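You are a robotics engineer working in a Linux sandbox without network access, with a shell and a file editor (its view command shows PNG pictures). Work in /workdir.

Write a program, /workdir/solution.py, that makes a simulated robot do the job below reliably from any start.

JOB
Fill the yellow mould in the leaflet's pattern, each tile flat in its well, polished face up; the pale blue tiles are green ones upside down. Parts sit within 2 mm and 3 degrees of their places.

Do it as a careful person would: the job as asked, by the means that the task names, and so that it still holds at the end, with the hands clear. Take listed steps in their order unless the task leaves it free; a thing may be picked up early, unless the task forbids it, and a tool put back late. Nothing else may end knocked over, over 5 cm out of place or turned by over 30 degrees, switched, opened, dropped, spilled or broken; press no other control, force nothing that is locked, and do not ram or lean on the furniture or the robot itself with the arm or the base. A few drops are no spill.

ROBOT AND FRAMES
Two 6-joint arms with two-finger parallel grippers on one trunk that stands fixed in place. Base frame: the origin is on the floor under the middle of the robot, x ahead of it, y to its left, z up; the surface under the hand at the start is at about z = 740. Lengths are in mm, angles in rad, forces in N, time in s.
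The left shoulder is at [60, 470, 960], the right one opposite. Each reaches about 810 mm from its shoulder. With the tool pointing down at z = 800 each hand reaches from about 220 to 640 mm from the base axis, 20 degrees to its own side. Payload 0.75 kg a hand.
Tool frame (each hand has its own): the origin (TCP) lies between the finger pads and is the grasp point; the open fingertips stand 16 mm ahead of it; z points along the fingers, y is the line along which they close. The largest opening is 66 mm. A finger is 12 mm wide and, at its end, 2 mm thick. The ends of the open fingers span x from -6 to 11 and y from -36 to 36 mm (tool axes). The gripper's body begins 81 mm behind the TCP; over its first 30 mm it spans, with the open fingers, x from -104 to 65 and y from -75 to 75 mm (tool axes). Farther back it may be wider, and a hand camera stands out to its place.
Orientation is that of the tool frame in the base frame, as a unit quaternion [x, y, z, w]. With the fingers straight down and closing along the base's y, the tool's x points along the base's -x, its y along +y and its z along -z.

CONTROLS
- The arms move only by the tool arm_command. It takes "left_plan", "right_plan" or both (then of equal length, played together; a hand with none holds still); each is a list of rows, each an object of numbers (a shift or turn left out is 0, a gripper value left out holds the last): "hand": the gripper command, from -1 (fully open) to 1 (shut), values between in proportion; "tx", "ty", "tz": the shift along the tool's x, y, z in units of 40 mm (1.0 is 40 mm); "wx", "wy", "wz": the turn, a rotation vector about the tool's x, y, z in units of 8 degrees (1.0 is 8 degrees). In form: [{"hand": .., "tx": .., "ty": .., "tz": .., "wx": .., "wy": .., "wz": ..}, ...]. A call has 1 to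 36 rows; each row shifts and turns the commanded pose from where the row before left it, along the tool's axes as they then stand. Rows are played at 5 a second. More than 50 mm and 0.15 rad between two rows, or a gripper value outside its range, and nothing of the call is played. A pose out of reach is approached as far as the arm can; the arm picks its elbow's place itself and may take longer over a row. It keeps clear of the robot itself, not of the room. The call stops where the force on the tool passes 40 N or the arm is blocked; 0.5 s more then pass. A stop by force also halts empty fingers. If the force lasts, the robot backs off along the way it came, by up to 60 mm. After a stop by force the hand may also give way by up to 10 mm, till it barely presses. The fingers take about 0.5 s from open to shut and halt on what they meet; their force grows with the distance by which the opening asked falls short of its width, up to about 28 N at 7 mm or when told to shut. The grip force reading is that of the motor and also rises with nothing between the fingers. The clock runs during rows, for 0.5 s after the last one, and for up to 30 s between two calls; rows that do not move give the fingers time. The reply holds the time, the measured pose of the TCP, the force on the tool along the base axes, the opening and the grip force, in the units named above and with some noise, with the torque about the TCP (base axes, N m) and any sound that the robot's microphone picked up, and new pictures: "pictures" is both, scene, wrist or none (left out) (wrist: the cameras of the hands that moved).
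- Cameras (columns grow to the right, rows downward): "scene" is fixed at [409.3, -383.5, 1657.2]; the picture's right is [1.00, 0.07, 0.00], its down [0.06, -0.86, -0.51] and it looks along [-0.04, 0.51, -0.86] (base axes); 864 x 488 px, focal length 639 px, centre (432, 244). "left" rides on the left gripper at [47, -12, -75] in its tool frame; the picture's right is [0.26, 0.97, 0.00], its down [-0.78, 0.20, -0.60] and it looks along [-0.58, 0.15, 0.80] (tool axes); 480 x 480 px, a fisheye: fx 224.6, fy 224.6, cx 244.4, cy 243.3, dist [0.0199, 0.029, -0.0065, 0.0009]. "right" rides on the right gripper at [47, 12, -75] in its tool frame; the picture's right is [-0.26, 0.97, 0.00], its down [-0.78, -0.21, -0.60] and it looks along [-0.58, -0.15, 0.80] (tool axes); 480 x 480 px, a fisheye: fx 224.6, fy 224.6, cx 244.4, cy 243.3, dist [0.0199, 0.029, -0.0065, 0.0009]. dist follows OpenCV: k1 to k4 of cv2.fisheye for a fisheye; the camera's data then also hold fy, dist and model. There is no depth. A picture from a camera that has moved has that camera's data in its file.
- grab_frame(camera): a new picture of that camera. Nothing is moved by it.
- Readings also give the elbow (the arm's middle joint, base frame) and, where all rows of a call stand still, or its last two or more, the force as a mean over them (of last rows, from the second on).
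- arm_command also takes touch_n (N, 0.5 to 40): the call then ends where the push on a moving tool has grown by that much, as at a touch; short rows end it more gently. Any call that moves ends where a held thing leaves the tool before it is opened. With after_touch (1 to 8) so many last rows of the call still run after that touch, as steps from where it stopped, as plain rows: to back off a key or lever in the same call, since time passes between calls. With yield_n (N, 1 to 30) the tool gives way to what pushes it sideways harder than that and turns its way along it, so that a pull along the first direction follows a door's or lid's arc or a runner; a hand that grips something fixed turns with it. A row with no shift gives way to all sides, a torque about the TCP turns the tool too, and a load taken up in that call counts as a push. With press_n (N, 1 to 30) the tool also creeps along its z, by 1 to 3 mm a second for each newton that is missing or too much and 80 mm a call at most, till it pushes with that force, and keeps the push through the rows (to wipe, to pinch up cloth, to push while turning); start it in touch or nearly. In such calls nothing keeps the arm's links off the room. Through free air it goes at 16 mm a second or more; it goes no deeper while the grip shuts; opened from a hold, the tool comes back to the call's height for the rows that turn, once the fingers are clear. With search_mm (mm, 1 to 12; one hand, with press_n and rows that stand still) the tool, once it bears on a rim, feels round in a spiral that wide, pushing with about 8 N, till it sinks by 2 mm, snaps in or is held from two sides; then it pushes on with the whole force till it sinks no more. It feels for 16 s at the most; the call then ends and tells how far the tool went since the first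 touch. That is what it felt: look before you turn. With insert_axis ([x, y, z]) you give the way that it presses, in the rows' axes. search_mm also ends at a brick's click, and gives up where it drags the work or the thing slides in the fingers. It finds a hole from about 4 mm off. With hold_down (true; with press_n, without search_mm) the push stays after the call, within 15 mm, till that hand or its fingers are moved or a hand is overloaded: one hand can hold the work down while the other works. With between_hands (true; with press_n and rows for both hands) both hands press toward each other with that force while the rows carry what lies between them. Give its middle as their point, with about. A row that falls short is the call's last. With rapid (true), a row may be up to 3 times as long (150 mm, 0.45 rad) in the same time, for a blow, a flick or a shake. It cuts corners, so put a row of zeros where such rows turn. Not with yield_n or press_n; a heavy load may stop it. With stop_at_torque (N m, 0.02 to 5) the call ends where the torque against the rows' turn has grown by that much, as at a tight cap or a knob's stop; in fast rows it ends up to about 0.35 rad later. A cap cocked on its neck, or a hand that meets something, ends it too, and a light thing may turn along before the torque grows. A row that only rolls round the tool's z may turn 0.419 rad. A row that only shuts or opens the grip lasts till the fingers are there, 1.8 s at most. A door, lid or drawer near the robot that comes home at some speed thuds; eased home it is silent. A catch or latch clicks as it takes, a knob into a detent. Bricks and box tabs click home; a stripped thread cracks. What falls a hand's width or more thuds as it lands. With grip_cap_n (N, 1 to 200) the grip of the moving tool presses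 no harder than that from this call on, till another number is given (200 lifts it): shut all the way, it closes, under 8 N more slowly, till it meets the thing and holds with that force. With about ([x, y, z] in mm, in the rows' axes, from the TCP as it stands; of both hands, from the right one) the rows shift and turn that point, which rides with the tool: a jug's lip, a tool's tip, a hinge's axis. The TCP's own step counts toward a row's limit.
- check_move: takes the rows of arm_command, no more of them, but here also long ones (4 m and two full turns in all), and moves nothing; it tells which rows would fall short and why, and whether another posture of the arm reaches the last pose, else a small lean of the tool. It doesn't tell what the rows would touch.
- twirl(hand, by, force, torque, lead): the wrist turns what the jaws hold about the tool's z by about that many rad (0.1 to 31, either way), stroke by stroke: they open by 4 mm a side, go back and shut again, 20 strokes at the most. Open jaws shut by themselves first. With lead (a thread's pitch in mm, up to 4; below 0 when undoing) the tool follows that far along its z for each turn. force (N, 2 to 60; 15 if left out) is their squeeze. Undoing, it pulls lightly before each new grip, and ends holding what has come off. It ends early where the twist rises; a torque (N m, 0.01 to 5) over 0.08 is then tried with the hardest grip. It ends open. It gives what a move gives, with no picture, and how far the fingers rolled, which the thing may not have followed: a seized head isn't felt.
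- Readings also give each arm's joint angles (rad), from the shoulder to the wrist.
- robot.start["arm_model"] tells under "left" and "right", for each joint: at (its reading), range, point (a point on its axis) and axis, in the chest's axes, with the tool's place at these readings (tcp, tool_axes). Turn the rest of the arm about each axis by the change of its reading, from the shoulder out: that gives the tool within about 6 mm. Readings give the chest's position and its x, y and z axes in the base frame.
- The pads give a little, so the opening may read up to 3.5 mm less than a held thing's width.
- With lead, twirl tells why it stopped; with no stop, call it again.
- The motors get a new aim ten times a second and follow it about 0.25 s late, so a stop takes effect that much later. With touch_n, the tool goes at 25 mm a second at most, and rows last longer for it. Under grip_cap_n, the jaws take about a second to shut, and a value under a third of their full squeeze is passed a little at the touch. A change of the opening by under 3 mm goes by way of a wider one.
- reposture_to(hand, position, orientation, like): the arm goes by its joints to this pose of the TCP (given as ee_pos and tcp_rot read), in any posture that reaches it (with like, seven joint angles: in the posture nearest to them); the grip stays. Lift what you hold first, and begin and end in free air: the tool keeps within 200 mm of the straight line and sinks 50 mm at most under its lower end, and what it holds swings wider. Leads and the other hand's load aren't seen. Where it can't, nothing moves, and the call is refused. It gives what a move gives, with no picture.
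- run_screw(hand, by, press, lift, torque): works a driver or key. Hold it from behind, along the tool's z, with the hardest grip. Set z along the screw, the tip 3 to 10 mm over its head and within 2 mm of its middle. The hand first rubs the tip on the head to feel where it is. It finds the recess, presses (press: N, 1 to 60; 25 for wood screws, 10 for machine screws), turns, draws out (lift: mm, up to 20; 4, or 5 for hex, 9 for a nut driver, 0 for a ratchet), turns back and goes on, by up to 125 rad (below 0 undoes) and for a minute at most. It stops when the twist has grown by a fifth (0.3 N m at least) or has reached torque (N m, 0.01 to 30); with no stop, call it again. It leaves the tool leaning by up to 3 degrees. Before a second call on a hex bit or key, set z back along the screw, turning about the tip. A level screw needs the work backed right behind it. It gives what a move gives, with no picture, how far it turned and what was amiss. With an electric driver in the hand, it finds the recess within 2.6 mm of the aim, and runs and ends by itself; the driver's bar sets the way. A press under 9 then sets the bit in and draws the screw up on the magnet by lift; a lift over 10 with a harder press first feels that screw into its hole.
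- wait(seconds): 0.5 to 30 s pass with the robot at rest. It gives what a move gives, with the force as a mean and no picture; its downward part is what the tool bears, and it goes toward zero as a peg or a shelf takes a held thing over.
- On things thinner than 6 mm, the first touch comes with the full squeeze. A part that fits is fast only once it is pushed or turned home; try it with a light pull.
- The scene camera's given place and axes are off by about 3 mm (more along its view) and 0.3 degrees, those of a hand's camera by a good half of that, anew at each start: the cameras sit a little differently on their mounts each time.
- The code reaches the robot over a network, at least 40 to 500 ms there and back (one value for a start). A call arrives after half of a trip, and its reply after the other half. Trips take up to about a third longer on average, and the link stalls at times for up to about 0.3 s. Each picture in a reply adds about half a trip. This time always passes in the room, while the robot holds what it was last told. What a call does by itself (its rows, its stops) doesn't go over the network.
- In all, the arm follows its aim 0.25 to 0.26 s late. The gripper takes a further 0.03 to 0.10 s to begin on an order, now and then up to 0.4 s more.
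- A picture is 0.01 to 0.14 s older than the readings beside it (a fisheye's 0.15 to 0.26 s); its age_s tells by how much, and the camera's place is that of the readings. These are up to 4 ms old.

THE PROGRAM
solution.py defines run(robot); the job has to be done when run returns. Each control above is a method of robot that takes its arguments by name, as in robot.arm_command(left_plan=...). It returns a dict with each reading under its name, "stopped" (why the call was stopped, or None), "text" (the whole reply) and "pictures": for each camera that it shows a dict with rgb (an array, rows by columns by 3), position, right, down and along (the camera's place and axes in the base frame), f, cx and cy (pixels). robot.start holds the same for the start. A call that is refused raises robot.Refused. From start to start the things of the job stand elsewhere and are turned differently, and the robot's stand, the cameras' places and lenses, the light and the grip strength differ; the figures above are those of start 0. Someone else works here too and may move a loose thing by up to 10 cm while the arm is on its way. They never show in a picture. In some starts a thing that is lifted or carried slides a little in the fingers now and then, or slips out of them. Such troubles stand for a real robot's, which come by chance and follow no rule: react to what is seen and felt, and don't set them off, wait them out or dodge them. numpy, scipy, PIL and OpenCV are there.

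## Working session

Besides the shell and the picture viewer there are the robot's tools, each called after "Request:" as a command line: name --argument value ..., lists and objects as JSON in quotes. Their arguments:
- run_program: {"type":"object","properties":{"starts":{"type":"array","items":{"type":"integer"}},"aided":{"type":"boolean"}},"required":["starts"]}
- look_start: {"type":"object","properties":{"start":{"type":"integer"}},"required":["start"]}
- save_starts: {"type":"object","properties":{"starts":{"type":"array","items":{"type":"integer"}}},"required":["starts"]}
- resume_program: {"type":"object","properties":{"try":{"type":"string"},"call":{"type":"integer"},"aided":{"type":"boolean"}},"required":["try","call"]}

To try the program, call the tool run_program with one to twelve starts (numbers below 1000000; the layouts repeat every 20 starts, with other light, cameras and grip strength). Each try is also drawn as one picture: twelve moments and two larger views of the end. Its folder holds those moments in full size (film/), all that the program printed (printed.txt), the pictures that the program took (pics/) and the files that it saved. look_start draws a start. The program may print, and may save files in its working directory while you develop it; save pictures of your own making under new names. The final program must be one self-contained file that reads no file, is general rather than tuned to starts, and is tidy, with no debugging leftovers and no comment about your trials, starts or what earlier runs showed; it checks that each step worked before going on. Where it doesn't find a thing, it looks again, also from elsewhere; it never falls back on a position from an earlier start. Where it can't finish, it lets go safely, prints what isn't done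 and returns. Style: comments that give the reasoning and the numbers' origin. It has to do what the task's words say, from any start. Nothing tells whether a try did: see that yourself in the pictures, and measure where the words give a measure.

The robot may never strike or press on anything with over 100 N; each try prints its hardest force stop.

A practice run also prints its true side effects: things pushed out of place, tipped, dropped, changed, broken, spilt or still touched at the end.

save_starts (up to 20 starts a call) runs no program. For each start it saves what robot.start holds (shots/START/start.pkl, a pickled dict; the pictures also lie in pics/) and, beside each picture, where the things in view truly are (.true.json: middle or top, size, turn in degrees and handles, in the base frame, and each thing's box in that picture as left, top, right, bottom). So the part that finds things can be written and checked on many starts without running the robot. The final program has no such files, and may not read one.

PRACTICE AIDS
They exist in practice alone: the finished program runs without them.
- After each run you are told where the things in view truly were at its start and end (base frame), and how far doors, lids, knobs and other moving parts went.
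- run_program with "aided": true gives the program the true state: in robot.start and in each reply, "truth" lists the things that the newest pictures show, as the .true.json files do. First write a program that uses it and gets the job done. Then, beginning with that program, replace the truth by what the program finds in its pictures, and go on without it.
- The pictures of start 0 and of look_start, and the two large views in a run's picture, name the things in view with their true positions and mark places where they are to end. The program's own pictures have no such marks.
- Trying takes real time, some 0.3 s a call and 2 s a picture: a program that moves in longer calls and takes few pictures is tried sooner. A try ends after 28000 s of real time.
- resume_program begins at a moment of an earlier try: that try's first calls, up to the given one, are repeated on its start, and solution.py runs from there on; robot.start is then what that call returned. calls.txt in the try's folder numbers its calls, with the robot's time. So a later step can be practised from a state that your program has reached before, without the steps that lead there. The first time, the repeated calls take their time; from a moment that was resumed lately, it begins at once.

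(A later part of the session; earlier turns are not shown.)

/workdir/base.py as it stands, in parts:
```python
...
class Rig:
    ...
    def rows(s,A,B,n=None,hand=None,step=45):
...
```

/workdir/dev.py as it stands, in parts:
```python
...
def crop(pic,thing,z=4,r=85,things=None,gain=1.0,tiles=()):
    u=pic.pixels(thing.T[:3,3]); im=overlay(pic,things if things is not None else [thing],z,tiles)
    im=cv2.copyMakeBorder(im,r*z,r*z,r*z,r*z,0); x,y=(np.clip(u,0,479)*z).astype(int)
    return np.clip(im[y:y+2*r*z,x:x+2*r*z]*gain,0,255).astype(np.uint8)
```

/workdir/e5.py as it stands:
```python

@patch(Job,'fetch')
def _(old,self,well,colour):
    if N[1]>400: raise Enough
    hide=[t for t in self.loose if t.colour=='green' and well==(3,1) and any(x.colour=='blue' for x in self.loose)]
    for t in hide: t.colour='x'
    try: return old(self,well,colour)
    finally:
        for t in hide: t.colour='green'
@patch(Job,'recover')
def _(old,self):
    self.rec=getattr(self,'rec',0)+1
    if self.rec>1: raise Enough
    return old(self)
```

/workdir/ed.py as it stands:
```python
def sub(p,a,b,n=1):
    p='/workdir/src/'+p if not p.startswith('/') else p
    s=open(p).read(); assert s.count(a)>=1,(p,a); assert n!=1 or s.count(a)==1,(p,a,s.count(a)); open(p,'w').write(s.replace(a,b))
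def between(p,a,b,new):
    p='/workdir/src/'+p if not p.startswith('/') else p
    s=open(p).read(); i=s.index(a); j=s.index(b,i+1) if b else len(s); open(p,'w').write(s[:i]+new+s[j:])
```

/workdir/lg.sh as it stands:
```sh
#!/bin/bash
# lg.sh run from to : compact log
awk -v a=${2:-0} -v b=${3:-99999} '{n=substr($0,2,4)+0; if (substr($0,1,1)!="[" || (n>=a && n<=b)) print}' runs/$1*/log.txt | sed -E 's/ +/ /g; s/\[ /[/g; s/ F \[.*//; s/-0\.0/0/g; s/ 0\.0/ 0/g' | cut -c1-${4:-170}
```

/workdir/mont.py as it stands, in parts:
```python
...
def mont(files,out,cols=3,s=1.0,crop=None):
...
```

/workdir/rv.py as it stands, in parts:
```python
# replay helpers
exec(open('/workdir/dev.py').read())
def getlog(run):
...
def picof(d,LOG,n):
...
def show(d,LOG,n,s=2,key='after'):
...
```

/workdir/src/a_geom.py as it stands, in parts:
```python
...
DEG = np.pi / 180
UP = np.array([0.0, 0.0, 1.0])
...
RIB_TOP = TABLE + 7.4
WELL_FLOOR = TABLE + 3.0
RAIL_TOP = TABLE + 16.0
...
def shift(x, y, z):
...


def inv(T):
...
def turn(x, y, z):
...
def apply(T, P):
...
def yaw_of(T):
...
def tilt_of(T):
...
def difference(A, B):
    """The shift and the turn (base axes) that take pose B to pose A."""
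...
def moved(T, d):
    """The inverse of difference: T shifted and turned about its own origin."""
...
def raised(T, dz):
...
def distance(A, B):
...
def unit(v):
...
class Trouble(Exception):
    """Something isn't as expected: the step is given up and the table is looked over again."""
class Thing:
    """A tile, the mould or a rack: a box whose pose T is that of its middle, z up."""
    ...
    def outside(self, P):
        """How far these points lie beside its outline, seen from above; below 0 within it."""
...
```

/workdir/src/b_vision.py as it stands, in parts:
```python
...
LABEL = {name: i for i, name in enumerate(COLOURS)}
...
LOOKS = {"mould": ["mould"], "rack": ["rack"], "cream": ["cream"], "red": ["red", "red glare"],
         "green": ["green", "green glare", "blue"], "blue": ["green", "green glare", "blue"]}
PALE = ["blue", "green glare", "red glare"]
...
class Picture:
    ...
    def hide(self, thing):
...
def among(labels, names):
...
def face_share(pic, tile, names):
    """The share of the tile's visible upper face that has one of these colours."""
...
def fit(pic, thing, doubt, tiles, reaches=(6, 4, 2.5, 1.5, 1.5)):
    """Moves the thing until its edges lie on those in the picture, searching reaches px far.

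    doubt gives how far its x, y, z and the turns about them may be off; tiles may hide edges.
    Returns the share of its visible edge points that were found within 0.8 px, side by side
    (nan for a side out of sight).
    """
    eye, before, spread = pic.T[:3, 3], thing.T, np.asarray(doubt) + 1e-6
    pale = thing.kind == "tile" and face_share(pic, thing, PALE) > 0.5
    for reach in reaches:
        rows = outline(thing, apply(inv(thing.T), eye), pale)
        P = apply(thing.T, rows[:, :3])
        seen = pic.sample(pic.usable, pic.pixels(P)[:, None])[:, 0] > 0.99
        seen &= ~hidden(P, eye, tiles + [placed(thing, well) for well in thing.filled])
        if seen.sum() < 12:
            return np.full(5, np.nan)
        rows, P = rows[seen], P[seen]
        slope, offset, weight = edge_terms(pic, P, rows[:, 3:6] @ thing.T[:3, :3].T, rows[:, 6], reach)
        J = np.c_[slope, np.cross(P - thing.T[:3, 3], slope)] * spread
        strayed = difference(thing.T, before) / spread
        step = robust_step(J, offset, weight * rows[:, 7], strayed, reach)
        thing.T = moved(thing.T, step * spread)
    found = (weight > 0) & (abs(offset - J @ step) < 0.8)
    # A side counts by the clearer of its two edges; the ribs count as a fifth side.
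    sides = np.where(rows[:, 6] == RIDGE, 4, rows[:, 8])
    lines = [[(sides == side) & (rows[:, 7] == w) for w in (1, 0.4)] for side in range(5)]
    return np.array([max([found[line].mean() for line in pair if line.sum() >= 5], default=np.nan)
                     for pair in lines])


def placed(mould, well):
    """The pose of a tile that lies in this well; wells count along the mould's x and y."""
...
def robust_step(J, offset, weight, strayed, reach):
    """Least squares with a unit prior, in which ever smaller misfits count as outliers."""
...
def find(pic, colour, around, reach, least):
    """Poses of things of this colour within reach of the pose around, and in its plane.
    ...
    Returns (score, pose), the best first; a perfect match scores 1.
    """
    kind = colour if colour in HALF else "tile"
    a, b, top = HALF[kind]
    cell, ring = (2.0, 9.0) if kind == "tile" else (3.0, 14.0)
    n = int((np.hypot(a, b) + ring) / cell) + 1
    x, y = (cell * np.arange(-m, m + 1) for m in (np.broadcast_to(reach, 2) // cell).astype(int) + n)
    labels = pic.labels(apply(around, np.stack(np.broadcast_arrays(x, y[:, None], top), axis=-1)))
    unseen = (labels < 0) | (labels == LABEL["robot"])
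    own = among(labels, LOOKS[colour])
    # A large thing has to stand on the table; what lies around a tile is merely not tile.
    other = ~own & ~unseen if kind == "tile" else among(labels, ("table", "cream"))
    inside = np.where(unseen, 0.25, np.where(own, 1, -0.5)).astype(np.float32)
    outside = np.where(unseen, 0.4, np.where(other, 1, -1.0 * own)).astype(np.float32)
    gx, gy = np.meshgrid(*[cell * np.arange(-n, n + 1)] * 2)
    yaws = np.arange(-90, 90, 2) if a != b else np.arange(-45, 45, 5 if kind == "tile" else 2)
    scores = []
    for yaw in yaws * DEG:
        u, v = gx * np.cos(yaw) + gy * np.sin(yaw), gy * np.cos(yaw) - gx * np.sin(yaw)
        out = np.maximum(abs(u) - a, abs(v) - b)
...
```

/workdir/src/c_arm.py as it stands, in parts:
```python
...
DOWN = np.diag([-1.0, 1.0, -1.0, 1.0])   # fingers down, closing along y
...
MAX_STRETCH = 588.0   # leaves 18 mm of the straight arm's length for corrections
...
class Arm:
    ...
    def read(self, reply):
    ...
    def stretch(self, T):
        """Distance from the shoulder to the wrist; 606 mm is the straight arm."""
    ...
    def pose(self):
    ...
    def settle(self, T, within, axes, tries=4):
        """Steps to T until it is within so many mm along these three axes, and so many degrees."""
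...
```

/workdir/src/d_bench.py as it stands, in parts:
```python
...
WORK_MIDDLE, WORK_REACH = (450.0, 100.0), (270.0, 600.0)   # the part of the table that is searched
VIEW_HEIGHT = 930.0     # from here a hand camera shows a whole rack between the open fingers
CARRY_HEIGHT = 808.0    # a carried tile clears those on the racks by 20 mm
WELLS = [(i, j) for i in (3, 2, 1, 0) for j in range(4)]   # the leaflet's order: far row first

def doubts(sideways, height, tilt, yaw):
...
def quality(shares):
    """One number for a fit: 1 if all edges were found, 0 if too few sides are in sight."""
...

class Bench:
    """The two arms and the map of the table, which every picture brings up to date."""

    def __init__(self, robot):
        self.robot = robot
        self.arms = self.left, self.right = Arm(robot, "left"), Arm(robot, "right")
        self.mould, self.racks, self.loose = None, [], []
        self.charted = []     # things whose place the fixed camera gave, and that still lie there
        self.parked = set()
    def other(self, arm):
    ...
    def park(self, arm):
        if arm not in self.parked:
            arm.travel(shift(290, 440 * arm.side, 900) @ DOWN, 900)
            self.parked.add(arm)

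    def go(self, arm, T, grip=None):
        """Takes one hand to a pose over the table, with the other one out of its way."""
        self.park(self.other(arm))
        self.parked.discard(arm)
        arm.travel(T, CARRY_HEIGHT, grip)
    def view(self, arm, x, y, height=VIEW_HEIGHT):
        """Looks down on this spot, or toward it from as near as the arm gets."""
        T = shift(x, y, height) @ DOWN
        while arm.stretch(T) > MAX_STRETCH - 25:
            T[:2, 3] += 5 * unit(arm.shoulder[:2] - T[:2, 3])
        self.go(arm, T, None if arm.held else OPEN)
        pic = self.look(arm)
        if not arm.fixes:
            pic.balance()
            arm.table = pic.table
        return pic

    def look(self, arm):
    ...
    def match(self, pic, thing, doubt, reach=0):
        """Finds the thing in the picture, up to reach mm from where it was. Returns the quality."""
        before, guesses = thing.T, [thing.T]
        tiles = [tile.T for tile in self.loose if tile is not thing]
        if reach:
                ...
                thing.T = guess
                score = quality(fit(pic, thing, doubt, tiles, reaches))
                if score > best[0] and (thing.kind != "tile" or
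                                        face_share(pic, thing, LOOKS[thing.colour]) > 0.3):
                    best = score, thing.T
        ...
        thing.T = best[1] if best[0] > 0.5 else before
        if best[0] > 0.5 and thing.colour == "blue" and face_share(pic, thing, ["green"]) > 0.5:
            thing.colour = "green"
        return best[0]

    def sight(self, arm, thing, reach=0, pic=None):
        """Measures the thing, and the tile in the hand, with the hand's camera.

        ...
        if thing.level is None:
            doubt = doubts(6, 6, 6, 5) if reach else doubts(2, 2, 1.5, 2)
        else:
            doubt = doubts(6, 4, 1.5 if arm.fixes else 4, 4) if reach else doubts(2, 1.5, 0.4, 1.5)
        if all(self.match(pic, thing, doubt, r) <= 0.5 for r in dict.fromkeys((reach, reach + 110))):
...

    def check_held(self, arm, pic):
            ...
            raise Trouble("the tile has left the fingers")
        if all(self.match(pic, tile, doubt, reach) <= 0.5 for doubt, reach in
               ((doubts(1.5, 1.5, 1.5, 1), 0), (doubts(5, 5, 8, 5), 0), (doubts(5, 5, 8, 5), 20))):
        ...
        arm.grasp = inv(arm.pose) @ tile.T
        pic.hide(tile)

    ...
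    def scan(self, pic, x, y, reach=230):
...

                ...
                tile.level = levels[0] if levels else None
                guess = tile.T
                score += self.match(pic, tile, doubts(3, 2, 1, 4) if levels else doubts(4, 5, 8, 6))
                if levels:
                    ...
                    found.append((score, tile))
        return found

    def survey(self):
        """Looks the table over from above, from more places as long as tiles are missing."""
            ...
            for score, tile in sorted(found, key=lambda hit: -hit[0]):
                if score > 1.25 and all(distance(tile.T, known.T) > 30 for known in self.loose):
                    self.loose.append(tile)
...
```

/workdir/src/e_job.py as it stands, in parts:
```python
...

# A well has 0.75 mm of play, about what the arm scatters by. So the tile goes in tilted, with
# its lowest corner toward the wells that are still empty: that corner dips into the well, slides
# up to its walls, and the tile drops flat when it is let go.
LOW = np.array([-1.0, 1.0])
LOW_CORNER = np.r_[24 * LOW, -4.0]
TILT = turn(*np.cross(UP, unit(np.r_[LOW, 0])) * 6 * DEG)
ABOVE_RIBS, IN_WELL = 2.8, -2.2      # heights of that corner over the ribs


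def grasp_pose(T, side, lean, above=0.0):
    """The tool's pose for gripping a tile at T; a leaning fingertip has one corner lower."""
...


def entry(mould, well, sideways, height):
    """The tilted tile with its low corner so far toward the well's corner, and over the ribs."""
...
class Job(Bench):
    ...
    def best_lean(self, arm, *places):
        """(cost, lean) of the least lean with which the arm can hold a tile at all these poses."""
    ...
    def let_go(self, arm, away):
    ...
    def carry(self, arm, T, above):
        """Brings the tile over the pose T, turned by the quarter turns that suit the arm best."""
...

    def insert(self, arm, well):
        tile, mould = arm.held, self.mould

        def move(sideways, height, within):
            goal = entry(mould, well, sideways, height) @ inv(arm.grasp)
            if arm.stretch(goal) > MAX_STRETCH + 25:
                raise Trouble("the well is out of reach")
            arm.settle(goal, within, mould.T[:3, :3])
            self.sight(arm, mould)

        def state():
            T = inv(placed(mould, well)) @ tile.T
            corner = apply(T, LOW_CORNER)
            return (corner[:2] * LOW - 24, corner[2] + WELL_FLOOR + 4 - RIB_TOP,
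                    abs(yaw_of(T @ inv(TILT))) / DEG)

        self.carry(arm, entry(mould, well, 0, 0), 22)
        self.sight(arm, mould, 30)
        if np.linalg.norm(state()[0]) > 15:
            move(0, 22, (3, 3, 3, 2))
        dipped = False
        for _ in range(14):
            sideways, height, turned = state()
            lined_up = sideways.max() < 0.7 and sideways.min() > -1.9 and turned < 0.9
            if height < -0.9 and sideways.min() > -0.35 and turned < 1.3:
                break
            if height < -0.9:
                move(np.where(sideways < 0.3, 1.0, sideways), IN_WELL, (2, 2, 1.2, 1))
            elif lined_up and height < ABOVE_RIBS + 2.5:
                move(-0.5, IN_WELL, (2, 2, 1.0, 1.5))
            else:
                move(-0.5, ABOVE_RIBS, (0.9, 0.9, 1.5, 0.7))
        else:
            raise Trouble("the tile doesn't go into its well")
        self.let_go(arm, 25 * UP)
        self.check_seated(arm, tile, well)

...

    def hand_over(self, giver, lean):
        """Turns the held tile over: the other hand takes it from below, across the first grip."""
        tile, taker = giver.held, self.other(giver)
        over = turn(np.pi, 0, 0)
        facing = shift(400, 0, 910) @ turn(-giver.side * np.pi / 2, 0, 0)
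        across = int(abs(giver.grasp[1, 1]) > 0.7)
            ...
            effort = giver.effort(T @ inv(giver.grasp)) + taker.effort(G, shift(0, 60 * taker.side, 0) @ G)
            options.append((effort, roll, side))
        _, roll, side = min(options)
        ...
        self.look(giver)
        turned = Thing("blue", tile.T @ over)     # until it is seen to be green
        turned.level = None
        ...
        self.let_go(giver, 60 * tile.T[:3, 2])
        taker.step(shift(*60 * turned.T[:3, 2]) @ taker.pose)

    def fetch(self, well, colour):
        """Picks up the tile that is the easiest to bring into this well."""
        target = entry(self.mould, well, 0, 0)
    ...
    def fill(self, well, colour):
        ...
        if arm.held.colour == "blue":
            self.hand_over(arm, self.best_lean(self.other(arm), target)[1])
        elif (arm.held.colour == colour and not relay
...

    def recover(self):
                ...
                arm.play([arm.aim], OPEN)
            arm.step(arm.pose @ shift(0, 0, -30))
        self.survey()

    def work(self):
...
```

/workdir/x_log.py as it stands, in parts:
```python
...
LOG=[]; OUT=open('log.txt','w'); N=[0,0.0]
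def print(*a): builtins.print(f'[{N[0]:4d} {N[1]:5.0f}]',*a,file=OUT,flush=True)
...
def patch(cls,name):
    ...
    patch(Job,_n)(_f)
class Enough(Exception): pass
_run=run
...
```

View /workdir/v/b.png

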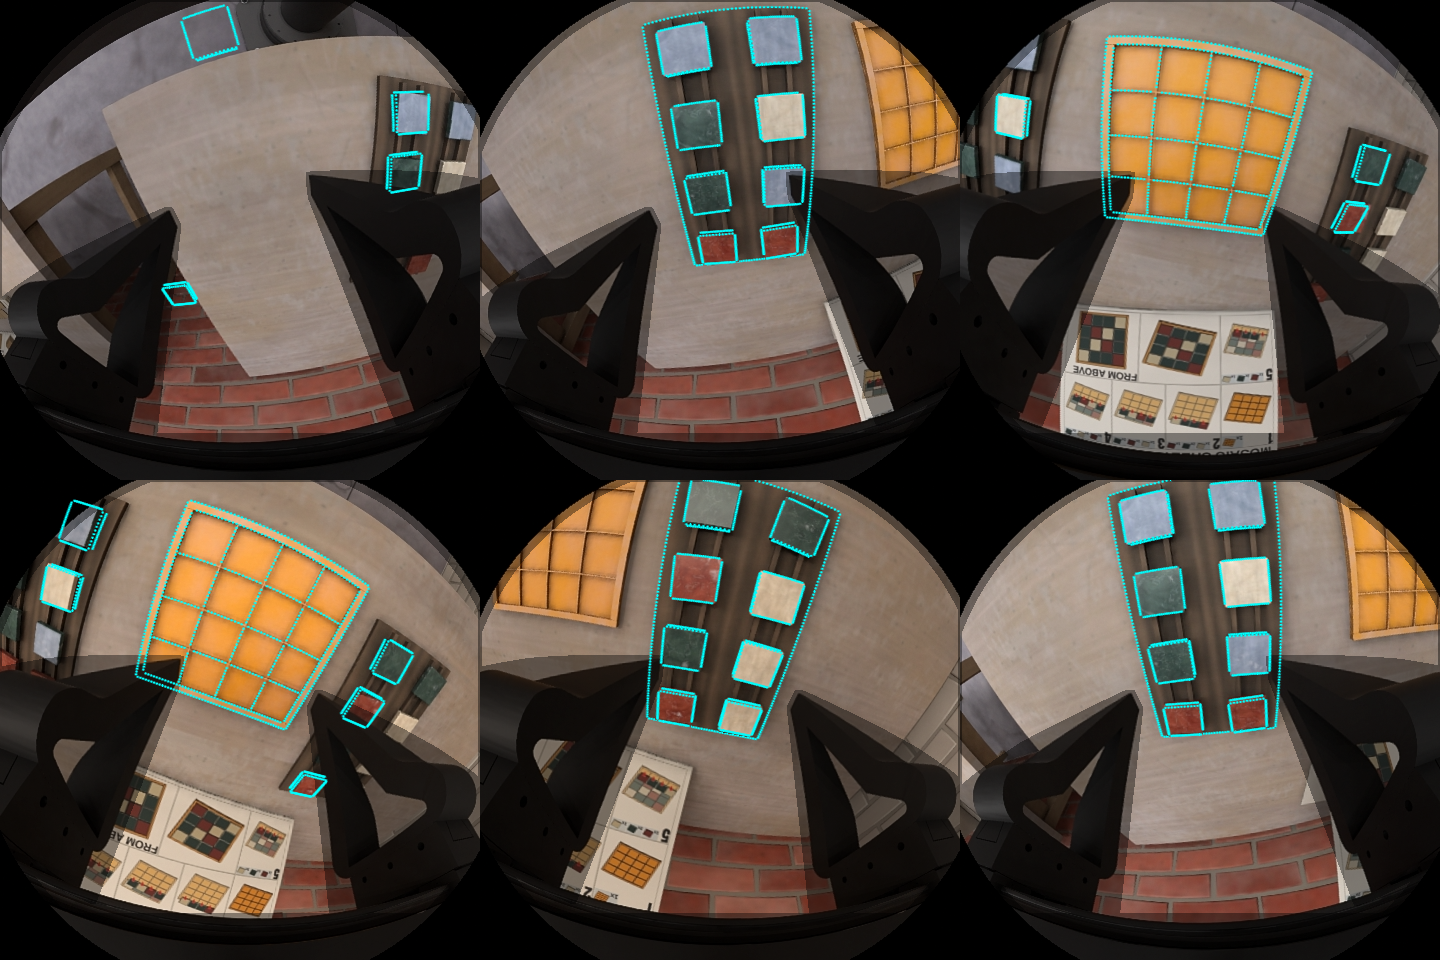

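```bash
cd /workdir && python3 - <<'E'
exec(open('ed.py').read())
B='d_bench.py'; J='e_job.py'; V='b_vision.py'
between(V,'''        J = np.c_[slope, np.cross(P - thing.T[:3, 3], slope)] * spread''','''    # A side counts by''','''        J = np.c_[slope, np.cross(P - thing.T[:3, 3], slope)] * spread
        # Each side may look a little off as a whole. One that faces the eye has several edges
        # close together, so it has little say until the others have placed the thing.
        facing = (apply(inv(thing.T), eye)[[0, 1, 0, 1]] * (1, 1, -1, -1) > thing.half[[0, 1, 0, 1]])
        slack = np.where(facing & (reach > 2), 0.6 * reach, 0.3) * (thing.kind == "tile")
        J = np.c_[J, np.diag(slack)[rows[:, 8].astype(int)]]
        strayed = np.r_[difference(thing.T, before) / spread, np.zeros(4)]
        step = robust_step(J, offset, weight * rows[:, 7], strayed, reach)
        thing.T = moved(thing.T, step[:6] * spread)
    found = (weight > 0) & (abs(offset - J @ step) < 0.8)
''')
sub(B,'''                if score > best[0] and (thing.kind != "tile" or
''','''                if score > best[0] and (thing.kind != "tile" or not reach or
''')
between(B,'''        if all(self.match(pic, tile, doubt, reach) <= 0.5 for doubt, reach in''','''        pic.hide(tile)''','''        # What lies behind the tile changes and can mislead a fit, so the grasp stands while it fits.
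        if quality(fit(pic, tile, doubts(0.1, 0.1, 0.1, 0.1), [], (1.5,))) < 0.7:
            if all(self.match(pic, tile, doubt, reach) <= 0.5 for doubt, reach in
                   ((doubts(1.5, 1.5, 1.5, 1), 0), (doubts(5, 5, 8, 5), 0), (doubts(5, 5, 8, 5), 20))):
                raise Trouble("the tile in the fingers isn't seen")
        arm.grasp = inv(arm.pose) @ tile.T
''')
sub(B,'''            doubt = doubts(6, 4, 1.5 if arm.fixes else 4, 4) if reach else doubts(2, 1.5, 0.4, 1.5)''',
'''            doubt = doubts(6, 3, 0.8 if arm.fixes else 4, 4) if reach else doubts(2, 1.5, 0.4, 1.5)''')
sub(B,"VIEW_HEIGHT = 930.0 ","VIEW_HEIGHT = 950.0 ")
sub(B,"T = shift(x, y, height) @ DOWN","T = shift(x - 15, y, height) @ DOWN")
between(B,'''                guess = tile.T
''','''        return found''','''                near = min(thing.outside(tile.T[:3, 3]) for thing in self.racks + [self.mould])
                if near > STRAY:
                    continue
                fitted = self.match(pic, tile, doubts(3, 0.3, 0.3, 4) if levels else doubts(4, 5, 8, 6))
                # On a rack nothing else has a tile's colour; elsewhere the edges have to agree.
                if score + fitted > (0.75 if tile.level == RAIL_TOP + 4 else 1.35):
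                    found.append((score + fitted, tile))
''')
sub(B,"if score > 1.25 and all(distance(tile.T, known.T) > 30","if all(distance(tile.T, known.T) > 30")
sub(B,"WELLS = [","STRAY = 170.0           # no tile gets farther than this from the racks and the mould\nWELLS = [")
between(J,'# A well has 0.75 mm','def grasp_pose','''# A well has 0.75 mm of play, about what the arm scatters by. So the tile goes in tilted, with
# its lowest corner toward the wells that are still empty: that corner dips into the well well
# clear of its walls and is then pushed up to them, and the tile drops flat when it is let go.
LOW = np.array([-1.0, 1.0])
LOW_CORNER = np.r_[24 * LOW, -4.0]
TILT = turn(*np.cross(UP, unit(np.r_[LOW, 0])) * 9 * DEG)


''')
between(J,'    def insert(self','        self.let_go(arm, 25 * UP)','''    def insert(self, arm, well):
        tile, mould = arm.held, self.mould

        def move(sideways, height, within, tries=3):
            goal = entry(mould, well, sideways, height) @ inv(arm.grasp)
            if arm.stretch(goal) > MAX_STRETCH + 25:
                raise Trouble("the well is out of reach")
            arm.settle(goal, within, mould.T[:3, :3], tries)

        def state(reach=0):
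            """Where the low corner is, as entry counts it, and by what angle the tile is askew."""
            self.sight(arm, mould, reach)
            T = inv(placed(mould, well)) @ tile.T
            corner = apply(T, LOW_CORNER)
            return (corner[:2] * LOW - 24, corner[2] + WELL_FLOOR + 4 - RIB_TOP,
                    abs(yaw_of(T @ inv(TILT))) / DEG)

        self.carry(arm, entry(mould, well, -2, 0), 22)
        if np.linalg.norm(state(30)[0]) > 15:
            move(-2, 22, (3, 3, 3, 2))
            state(10)
        for _ in range(8):
            move(-2.3, 3.5, (1.5, 1.5, 1.8, 0.6))
            sideways, height, askew = state()
            if abs(sideways + 2.3).max() > 2.0 or height > 7 or askew > 1.0:
                continue
            move(-2.0, -2.0, (9, 9, 1.0, 9))
            move(2.0, -2.7, (1.1, 1.1, 1.2, 9))
            sideways, height, askew = state()
            if abs(sideways - 0.6).max() < 1.8 and height < -1.0 and askew < 1.6:
                break
            arm.step(raised(arm.pose, 3.5 - height))
        else:
            raise Trouble("the tile doesn't go into its well")
''')
sub(J,'''            arm.step(arm.pose @ shift(0, 0, -30))
        self.survey()
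''','''            if arm not in self.parked:
                arm.step(arm.pose @ shift(0, 0, -30))
        holder = next((arm for arm in self.arms if arm.held), None)
        if holder:
            self.sight(holder, self.mould, 60, self.view(holder, *self.mould.T[:2, 3]))
        else:
            self.survey()
''')
sub('/workdir/x_log.py',"class Enough","""@patch(Bench,'check_held')
def _(old,self,arm,pic):
    b=arm.pose@arm.grasp; t=arm.held
    LOG.append(dict(k='match',n=pic.n,cam=pic.T,table=pic.table,colour=t.colour,before=b,after=b,doubt=doubts(.1,.1,.1,.1),reach=0,score=0,filled=[],in_well=False,held=True,loose=[])); e=LOG[-1]
    old(self,arm,pic); e['after']=t.T
class Enough""")
E
python3 t27.py 010_start0 11 14 18 22 26 48 83 | grep cream;  python3 t27.py 010_start7 11 14 18 23 25 | grep cream | head -8; python3 build.py x_log.py e5.py
```

```text
11 cream cream [569.00 575.00 760.00] was 0.77 now 0.94 [1.00 1.00 0.91 1.00  nan] [-0.61  3.24 -1.41]
14 cream cream [568.00 578.00 760.00] was 0.90 now 1.00 [1.00 1.00 1.00 1.00  nan] [-1.05  0.18  0.16]
18 cream cream [495.00 146.00 776.00] was 0.90 now 0.90 [1.00 0.85 1.00 1.00  nan] [-0.69 -0.12  0.67]
22 cream cream [498.00 147.00 756.00] was 0.89 now 0.89 [1.00 0.85 0.86 1.00  nan] [0.02 0.02 0.08]
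26 cream cream [499.00 146.00 754.00] was 0.83 now 0.61 [1.00 0.85 0.41 1.00  nan] [ 0.00 -0.02 -0.01]
48 cream cream [479.00 152.00 753.00] was 0.71 now 0.71 [1.00 0.54 1.00 1.00  nan] [-0.03  0.00  0.04]
83 cream cream [558.00 423.00 912.00] was 0.00 now 0.80 [1.00 0.69 0.95 1.00  nan] [-1.26  0.09  0.74]
83 cream cream [558.00 423.00 912.00] was 0.00 now 0.00 [nan nan nan nan nan] [0.00 0.00 0.00]
83 cream cream [558.00 423.00 912.00] was 0.00 now 0.00 [nan nan nan nan nan] [0.00 0.00 0.00]
11 cream cream [614.00 413.00 760.00] was 1.00 now 0.97 [1.00 1.00 0.95 1.00  nan] [-1.22  1.45  1.23]
14 cream cream [613.00 415.00 760.00] was 0.97 now 0.97 [1.00 1.00 1.00 0.95  nan] [-0.15  0.51 -0.10]
18 cream cream [490.00  44.00 774.00] was 0.00 now 0.87 [0.86 0.83 1.00 1.00  nan] [ 0.92 -0.19 -0.19]
18 cream cream [490.00  44.00 774.00] was 0.00 now 0.00 [nan nan nan nan nan] [0.00 0.00 0.00]
18 cream cream [490.00  44.00 774.00] was 0.00 now 0.00 [nan nan nan nan nan] [0.00 0.00 0.00]
23 cream cream [416.00 123.00 912.00] was 0.84 now 0.84 [1.00 0.75 1.00 1.00  nan] [ 0.88 -0.13 -0.27]
23 cream cream [ 432.00 -110.00  753.00] was 0.97 now 0.97 [1.00 1.00 0.95 1.00  nan] [ -0.44 -10.32   3.23]
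25 cream cream [497.00 365.00 915.00] was 0.95 now 0.95 [1.00 0.92 1.00 1.00  nan] [-0.03 -0.07 -0.33]
```

Request:
run_program --starts '[0]'

```text
start 0: the program ran to its end; ended at 110 s after 52 calls; force stops 0; side effects: ms tile20 is still touched; picture: runs/011_start0/film.png
truly, at the start (base frame, mm): sample mould middle [412.0, 215.0, 744.0], turned 7.0 degrees; red mosaic tile middle [588.0, 491.0, 760.0], turned -76.0 degrees; green mosaic tile middle [355.0, 435.0, 760.0], turned -75.0 degrees; green mosaic tile middle [493.0, -27.0, 760.0], turned -99.0 degrees; cream mosaic tile middle [491.0, 558.0, 760.0], turned -79.0 degrees; green mosaic tile middle [335.0, 522.0, 760.0], turned -82.0 degrees; red mosaic tile middle [572.0, -41.0, 760.0], turned -94.0 degrees; cream mosaic tile middle [413.0, 539.0, 760.0], turned -76.0 degrees; green mosaic tile middle [510.0, 472.0, 760.0], turned -75.0 degrees; green mosaic tile middle [322.0, -93.0, 760.0], turned -97.0 degrees; cream mosaic tile middle [414.0, -16.0, 760.0], turned -96.0 degrees; red mosaic tile middle [433.0, 454.0, 760.0], turned -74.0 degrees; green mosaic tile middle [401.0, -103.0, 760.0], turned -100.0 degrees; cream mosaic tile middle [569.0, 576.0, 760.0], turned -78.0 degrees; green mosaic tile middle [334.0, -6.0, 760.0], turned -96.0 degrees; green mosaic tile middle [481.0, -114.0, 760.0], turned -97.0 degrees
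truly, at the end (base frame, mm): sample mould middle [410.0, 216.0, 744.0], turned 7.0 degrees; red mosaic tile middle [588.0, 491.0, 760.0], turned -76.0 degrees; green mosaic tile middle [355.0, 435.0, 760.0], turned -75.0 degrees; green mosaic tile middle [493.0, -27.0, 760.0], turned -99.0 degrees; cream mosaic tile middle [491.0, 558.0, 760.0], turned -79.0 degrees; green mosaic tile middle [335.0, 522.0, 760.0], turned -82.0 degrees; red mosaic tile middle [572.0, -41.0, 760.0], turned -94.0 degrees; cream mosaic tile middle [413.0, 539.0, 760.0], turned -76.0 degrees; green mosaic tile middle [510.0, 472.0, 760.0], turned -75.0 degrees; green mosaic tile middle [405.0, -3.0, 909.0], turned 0.0 degrees; cream mosaic tile middle [414.0, -16.0, 760.0], turned -96.0 degrees; red mosaic tile middle [433.0, 454.0, 760.0], turned -74.0 degrees; green mosaic tile middle [401.0, -103.0, 760.0], turned -100.0 degrees; cream mosaic tile middle [496.0, 150.0, 747.0], turned -83.0 degrees; green mosaic tile middle [334.0, -6.0, 760.0], turned -96.0 degrees; green mosaic tile middle [481.0, -114.0, 760.0], turned -97.0 degrees
```

```bash
cd /workdir; ./lg.sh 011 9 | grep -v 'scan\|  *step' | cut -c1-110 | head -150
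```

```text
[9 25] match rack 60 0.99 [1.5 5.6 -1.5] [0.9 -0.4 -0.2]
[9 25] loose 16 [('c', 413, 537, 760.0), ('g', 335, 519, 760.0), ('b', 321, -95, 760.0), ('g', 401, -106, 760.
[9 25] fetch
[9 25] (3, 0) cream cream False left 0
[9 25] pick
[10 32] grip
[11 32] match cream 30 1.00 [-0.9 3.1 -1.9] [0.0 0.2 -0.1]
[14 35] match cream 0 1.00 [-0.5 -0.1 0.8] [0.0 -0.2 -0.1]
[15 36] gripped 46.9 depth 5.1
[16 38] insert
[18 41] match mould 30 0.87 [-1.5 0.6 0.3] [-0.4 0 0.2]
[18 41] state [-0.2 -2.0] h 20.5 [0.4 0.2 -0.4] depth 5.0
[20 44] match mould 0 0.89 [-0.4 0 0.3] [0.1 0 0.1]
[20 44] state [-2.5 -1.9] h 4.2 [0.3 0.1 0] depth 5.0
[25 49] match mould 0 0.90 [-1.7 1.0 -0.1] [0 -0.2 -0.3]
[25 49] state [0 0.1] h -3.7 [-0.1 0.2 0.3] depth 5.0
[25 49] let_go
[28 52] match mould 0 1.00 [-0.1 -0.2 0] [-0.1 0 0]
[28 52] match cream well 0 1.00 [0.5 0.5 -0.8] [0 0 -0.2]
[28 52] fetch
[28 52] (3, 1) green blue False right 0
[28 52] pick
[30 61] grip
[31 61] match blue 30 1.00 [0.8 1.7 -1.7] [-0.3 0.2 0.2]
[34 64] match blue 0 1.00 [0 0.1 0.8] [-0.1 0 -0.1]
[35 66] gripped 47.0 depth 5.1
[36 67] hand_over
[38 73] match blue held 0 0.91 [0.6 0.1 0.5] [-0.4 -0.2 -0.3]
[40 80] grip
[41 80] match blue 30 00 [0.0 0 0] [0.0 0 0]
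[41 80] match blue 140 0.31 [0.0 0 0] [0.0 0 0]
[41 80] trouble: the tile isn't seen
[41 80] recover
[47 96] match blue held 0 0.84 [-0.4 0 -0.1] [1.1 0 -0.1]
[47 96] match mould 60 0.99 [1.1 -2.9 4.7] [-0.9 -0.6 -0.4]
[47 96] state [175.2 -120.5] h 178.1 [11.5 2.7 -96.5] depth 4.9
[47 96] hand_over
[51 110] grip
[52 110] match blue 30 00 [0.0 0 0] [0.0 0 0]
[52 110] match blue 140 0.26 [0.0 0 0] [0.0 0 0]
[52 110] trouble: the tile isn't seen
```

```bash
cd /workdir && python3 - <<'E'
exec(open('/workdir/rv.py').read())
d,L=getlog('011')
fs=sorted(glob.glob(d+'/film/*')); print(fs[-2:])
a=np.hstack([show(d,L,38,1.5),show(d,L,41,1.5)]); b=cv2.imread(fs[-1]); b=cv2.resize(b,None,fx=1440/b.shape[1]*.7,fy=1440/b.shape[1]*.7); b=cv2.copyMakeBorder(b,0,0,0,1440-b.shape[1],0)
cv2.imwrite('v/c.png',np.vstack([a,b]))
E
```

```text
['/workdir/runs/011_start0/film/10_103s.png', '/workdir/runs/011_start0/film/11_110s.png']
```

View /workdir/v/c.png

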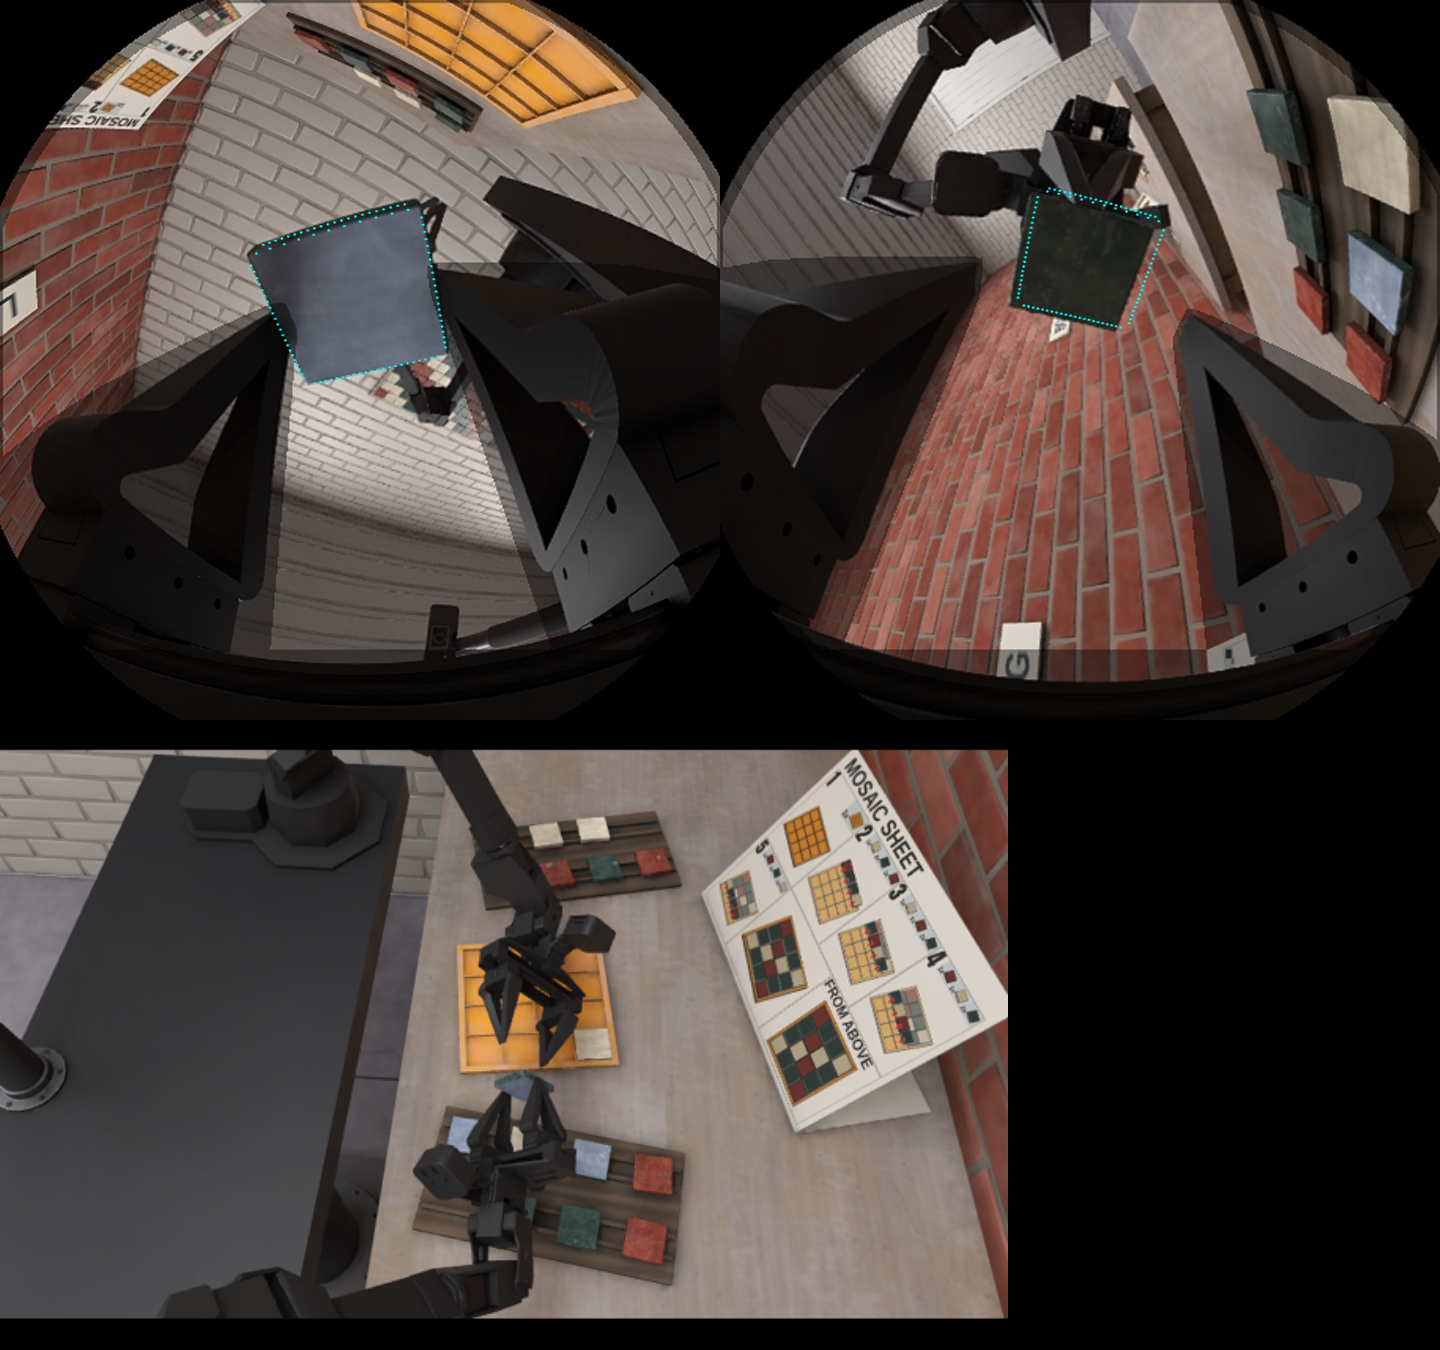

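```bash
cd /workdir && python3 - <<'E'
exec(open('ed.py').read())
B='d_bench.py'; J='e_job.py'; V='b_vision.py'
sub(V,'''"blue": ["green", "green glare", "blue"]}''','''"blue": ["green", "green glare", "blue"],
         "shaded": ["green", "blue", "rack", "robot"]}   # an upright face gets hardly any light''')
sub(V,'''    unseen = (labels < 0) | (labels == LABEL["robot"])
    own = among(labels, LOOKS[colour])
''','''    own = among(labels, LOOKS[colour])
    unseen = (labels < 0) | (labels == LABEL["robot"]) & ~own
''')
sub(B,'''                score = quality(fit(pic, thing, doubt, tiles, reaches))
''','''                shares = fit(pic, thing, doubt, tiles, reaches)
                # Behind one side of a shaded tile stands the other gripper, which is as dark.
                score = quality(np.sort(shares)[1:] if thing.colour == "shaded" else shares)
''')
sub(B,'''        if best[0] > 0.5 and thing.colour == "blue" and face_share(pic, thing, ["green"]) > 0.5:
            thing.colour = "green"
''','''        if best[0] > 0.5:
            note_face(pic, thing)
''')
sub(B,'''        arm.grasp = inv(arm.pose) @ tile.T
''','''        arm.grasp = inv(arm.pose) @ tile.T
        note_face(pic, tile)
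''')
sub(B,'''class Bench:''','''def note_face(pic, tile):
    """A face that has passed for blue is green if it looks so in good light."""
    if tile.colour == "blue" and tilt_of(tile.T) < 30 * DEG and face_share(pic, tile, ["green"]) > 0.5:
        tile.colour = "green"


class Bench:''')
sub(J,'''turned = Thing("blue", tile.T @ over)     # until it is seen to be green''','''turned = Thing("shaded", tile.T @ over)''')
sub(J,'''        taker.step(shift(*60 * turned.T[:3, 2]) @ taker.pose)
''','''        taker.step(shift(*60 * turned.T[:3, 2]) @ taker.pose)
        turned.colour = "blue"     # until it is seen to be green
        self.view(taker, *self.mould.T[:2, 3], 860)
''')
sub(J,'''            options.append((effort, roll, side))''','''            options.append((effort + 3 * G[0, 0], roll, side))   # a wall behind it shows it best''')
E
cat > t29.py <<'E'
exec(open('/workdir/rv.py').read())
np.set_printoptions(precision=2, suppress=True, linewidth=200, floatmode='fixed')
d,L=getlog('011')
class B(Bench):
    def __init__(s): pass
b=B(); b.loose=[]; ims=[]
for n in (41,52):
    p=picof(d,L,n); e=[e for e in L if e['k']=='match' and e['n']==n][0]; t=Thing('shaded',e['before'])
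    print([(round(s,2),difference(T,t.T)[:3]) for s,T in find(p,'shaded',t.T,30,0.4)])
    s=b.match(p,t,e['doubt'],30); print(s,fit(p,t,e['doubt']*.1,[],(1.5,)),difference(t.T,e['before'])[:3],difference(t.T,e['before'])[3:]/DEG, 'cam x axis',(p.T@inv(p.e['mount']))[:3,0])
    ims.append(crop(p,t,3,80,gain=2))
mont(ims,'v/d.png',2,1)
E
python3 t29.py
```

```text
[(0.82, array([-2.84,  0.06,  2.82]))]
0.8090909090909092 [1.00 1.00 0.73 0.86  nan] [ 0.69 -2.28  5.39] [ 3.23 -0.26 -1.51] cam x axis [-0.70 -0.00 -0.71]
[(0.81, array([-2.82,  0.05,  2.84]))]
0.8393939393939395 [1.00 1.00 0.73 0.91  nan] [ 1.02 -2.02  5.40] [ 4.85 -0.29 -2.27] cam x axis [-0.71  0.00 -0.71]
```

View /workdir/v/d.png

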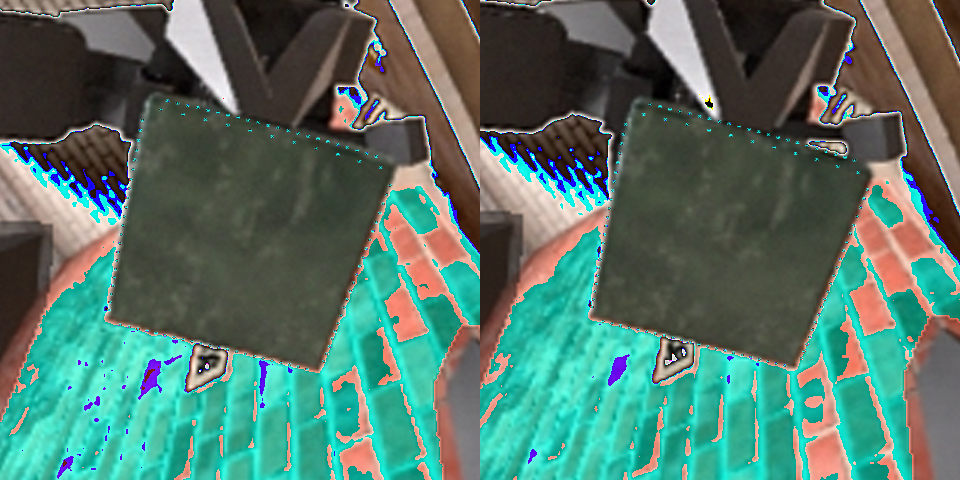

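```bash
cd /workdir && python3 - <<'E'
exec(open('ed.py').read())
B='d_bench.py'; J='e_job.py'; V='b_vision.py'
sub(J,'''        self.view(taker, *self.mould.T[:2, 3], 860)
''','''        self.carry(taker, target, 60)
        self.look(taker)
        if turned.colour == "blue":       # tipped a little, it no longer mirrors the lamp
            taker.step(taker.pose @ turn(0.3, 0, 0))
            self.look(taker)
''')
sub(J,"def hand_over(self, giver, lean):","def hand_over(self, giver, target):")
sub(J,'''        over = turn(np.pi, 0, 0)
''','''        lean = self.best_lean(taker, target)[1]
        over = turn(np.pi, 0, 0)
''')
sub(J,"self.hand_over(arm, self.best_lean(self.other(arm), target)[1])","self.hand_over(arm, target)")
sub(B,"doubts(6, 6, 6, 5) if reach else doubts(2, 2, 1.5, 2)","doubts(6, 6, 4, 4) if reach else doubts(2, 2, 1.5, 2)")
between(B,'def note_face','class Bench','''def note_face(pic, tile):
    """A face that has passed for blue gets the colour that it shows in good light."""
    if tile.colour == "blue" and tilt_of(tile.T) < 35 * DEG:
        tile.colour = next((colour for colour in ("green", "red", "cream")
                            if face_share(pic, tile, [colour]) > 0.5), "blue")


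''')
sub('/workdir/dev.py',"*gain,0,255)","*float(gain),0,255)")
open('e5.py','w').write('''
@patch(Job,'recover')
def _(old,self):
    self.rec=getattr(self,'rec',0)+1
    if self.rec>2: raise Enough
    return old(self)
@patch(Job,'check_seated')
def _(old,self,arm,tile,well):
    old(self,arm,tile,well)
    if well not in self.mould.filled:
        self.mould.filled[well]=tile; self.loose.remove(tile)
''')
E
python3 build.py x_log.py e5.py
```

```text
(no output)
```

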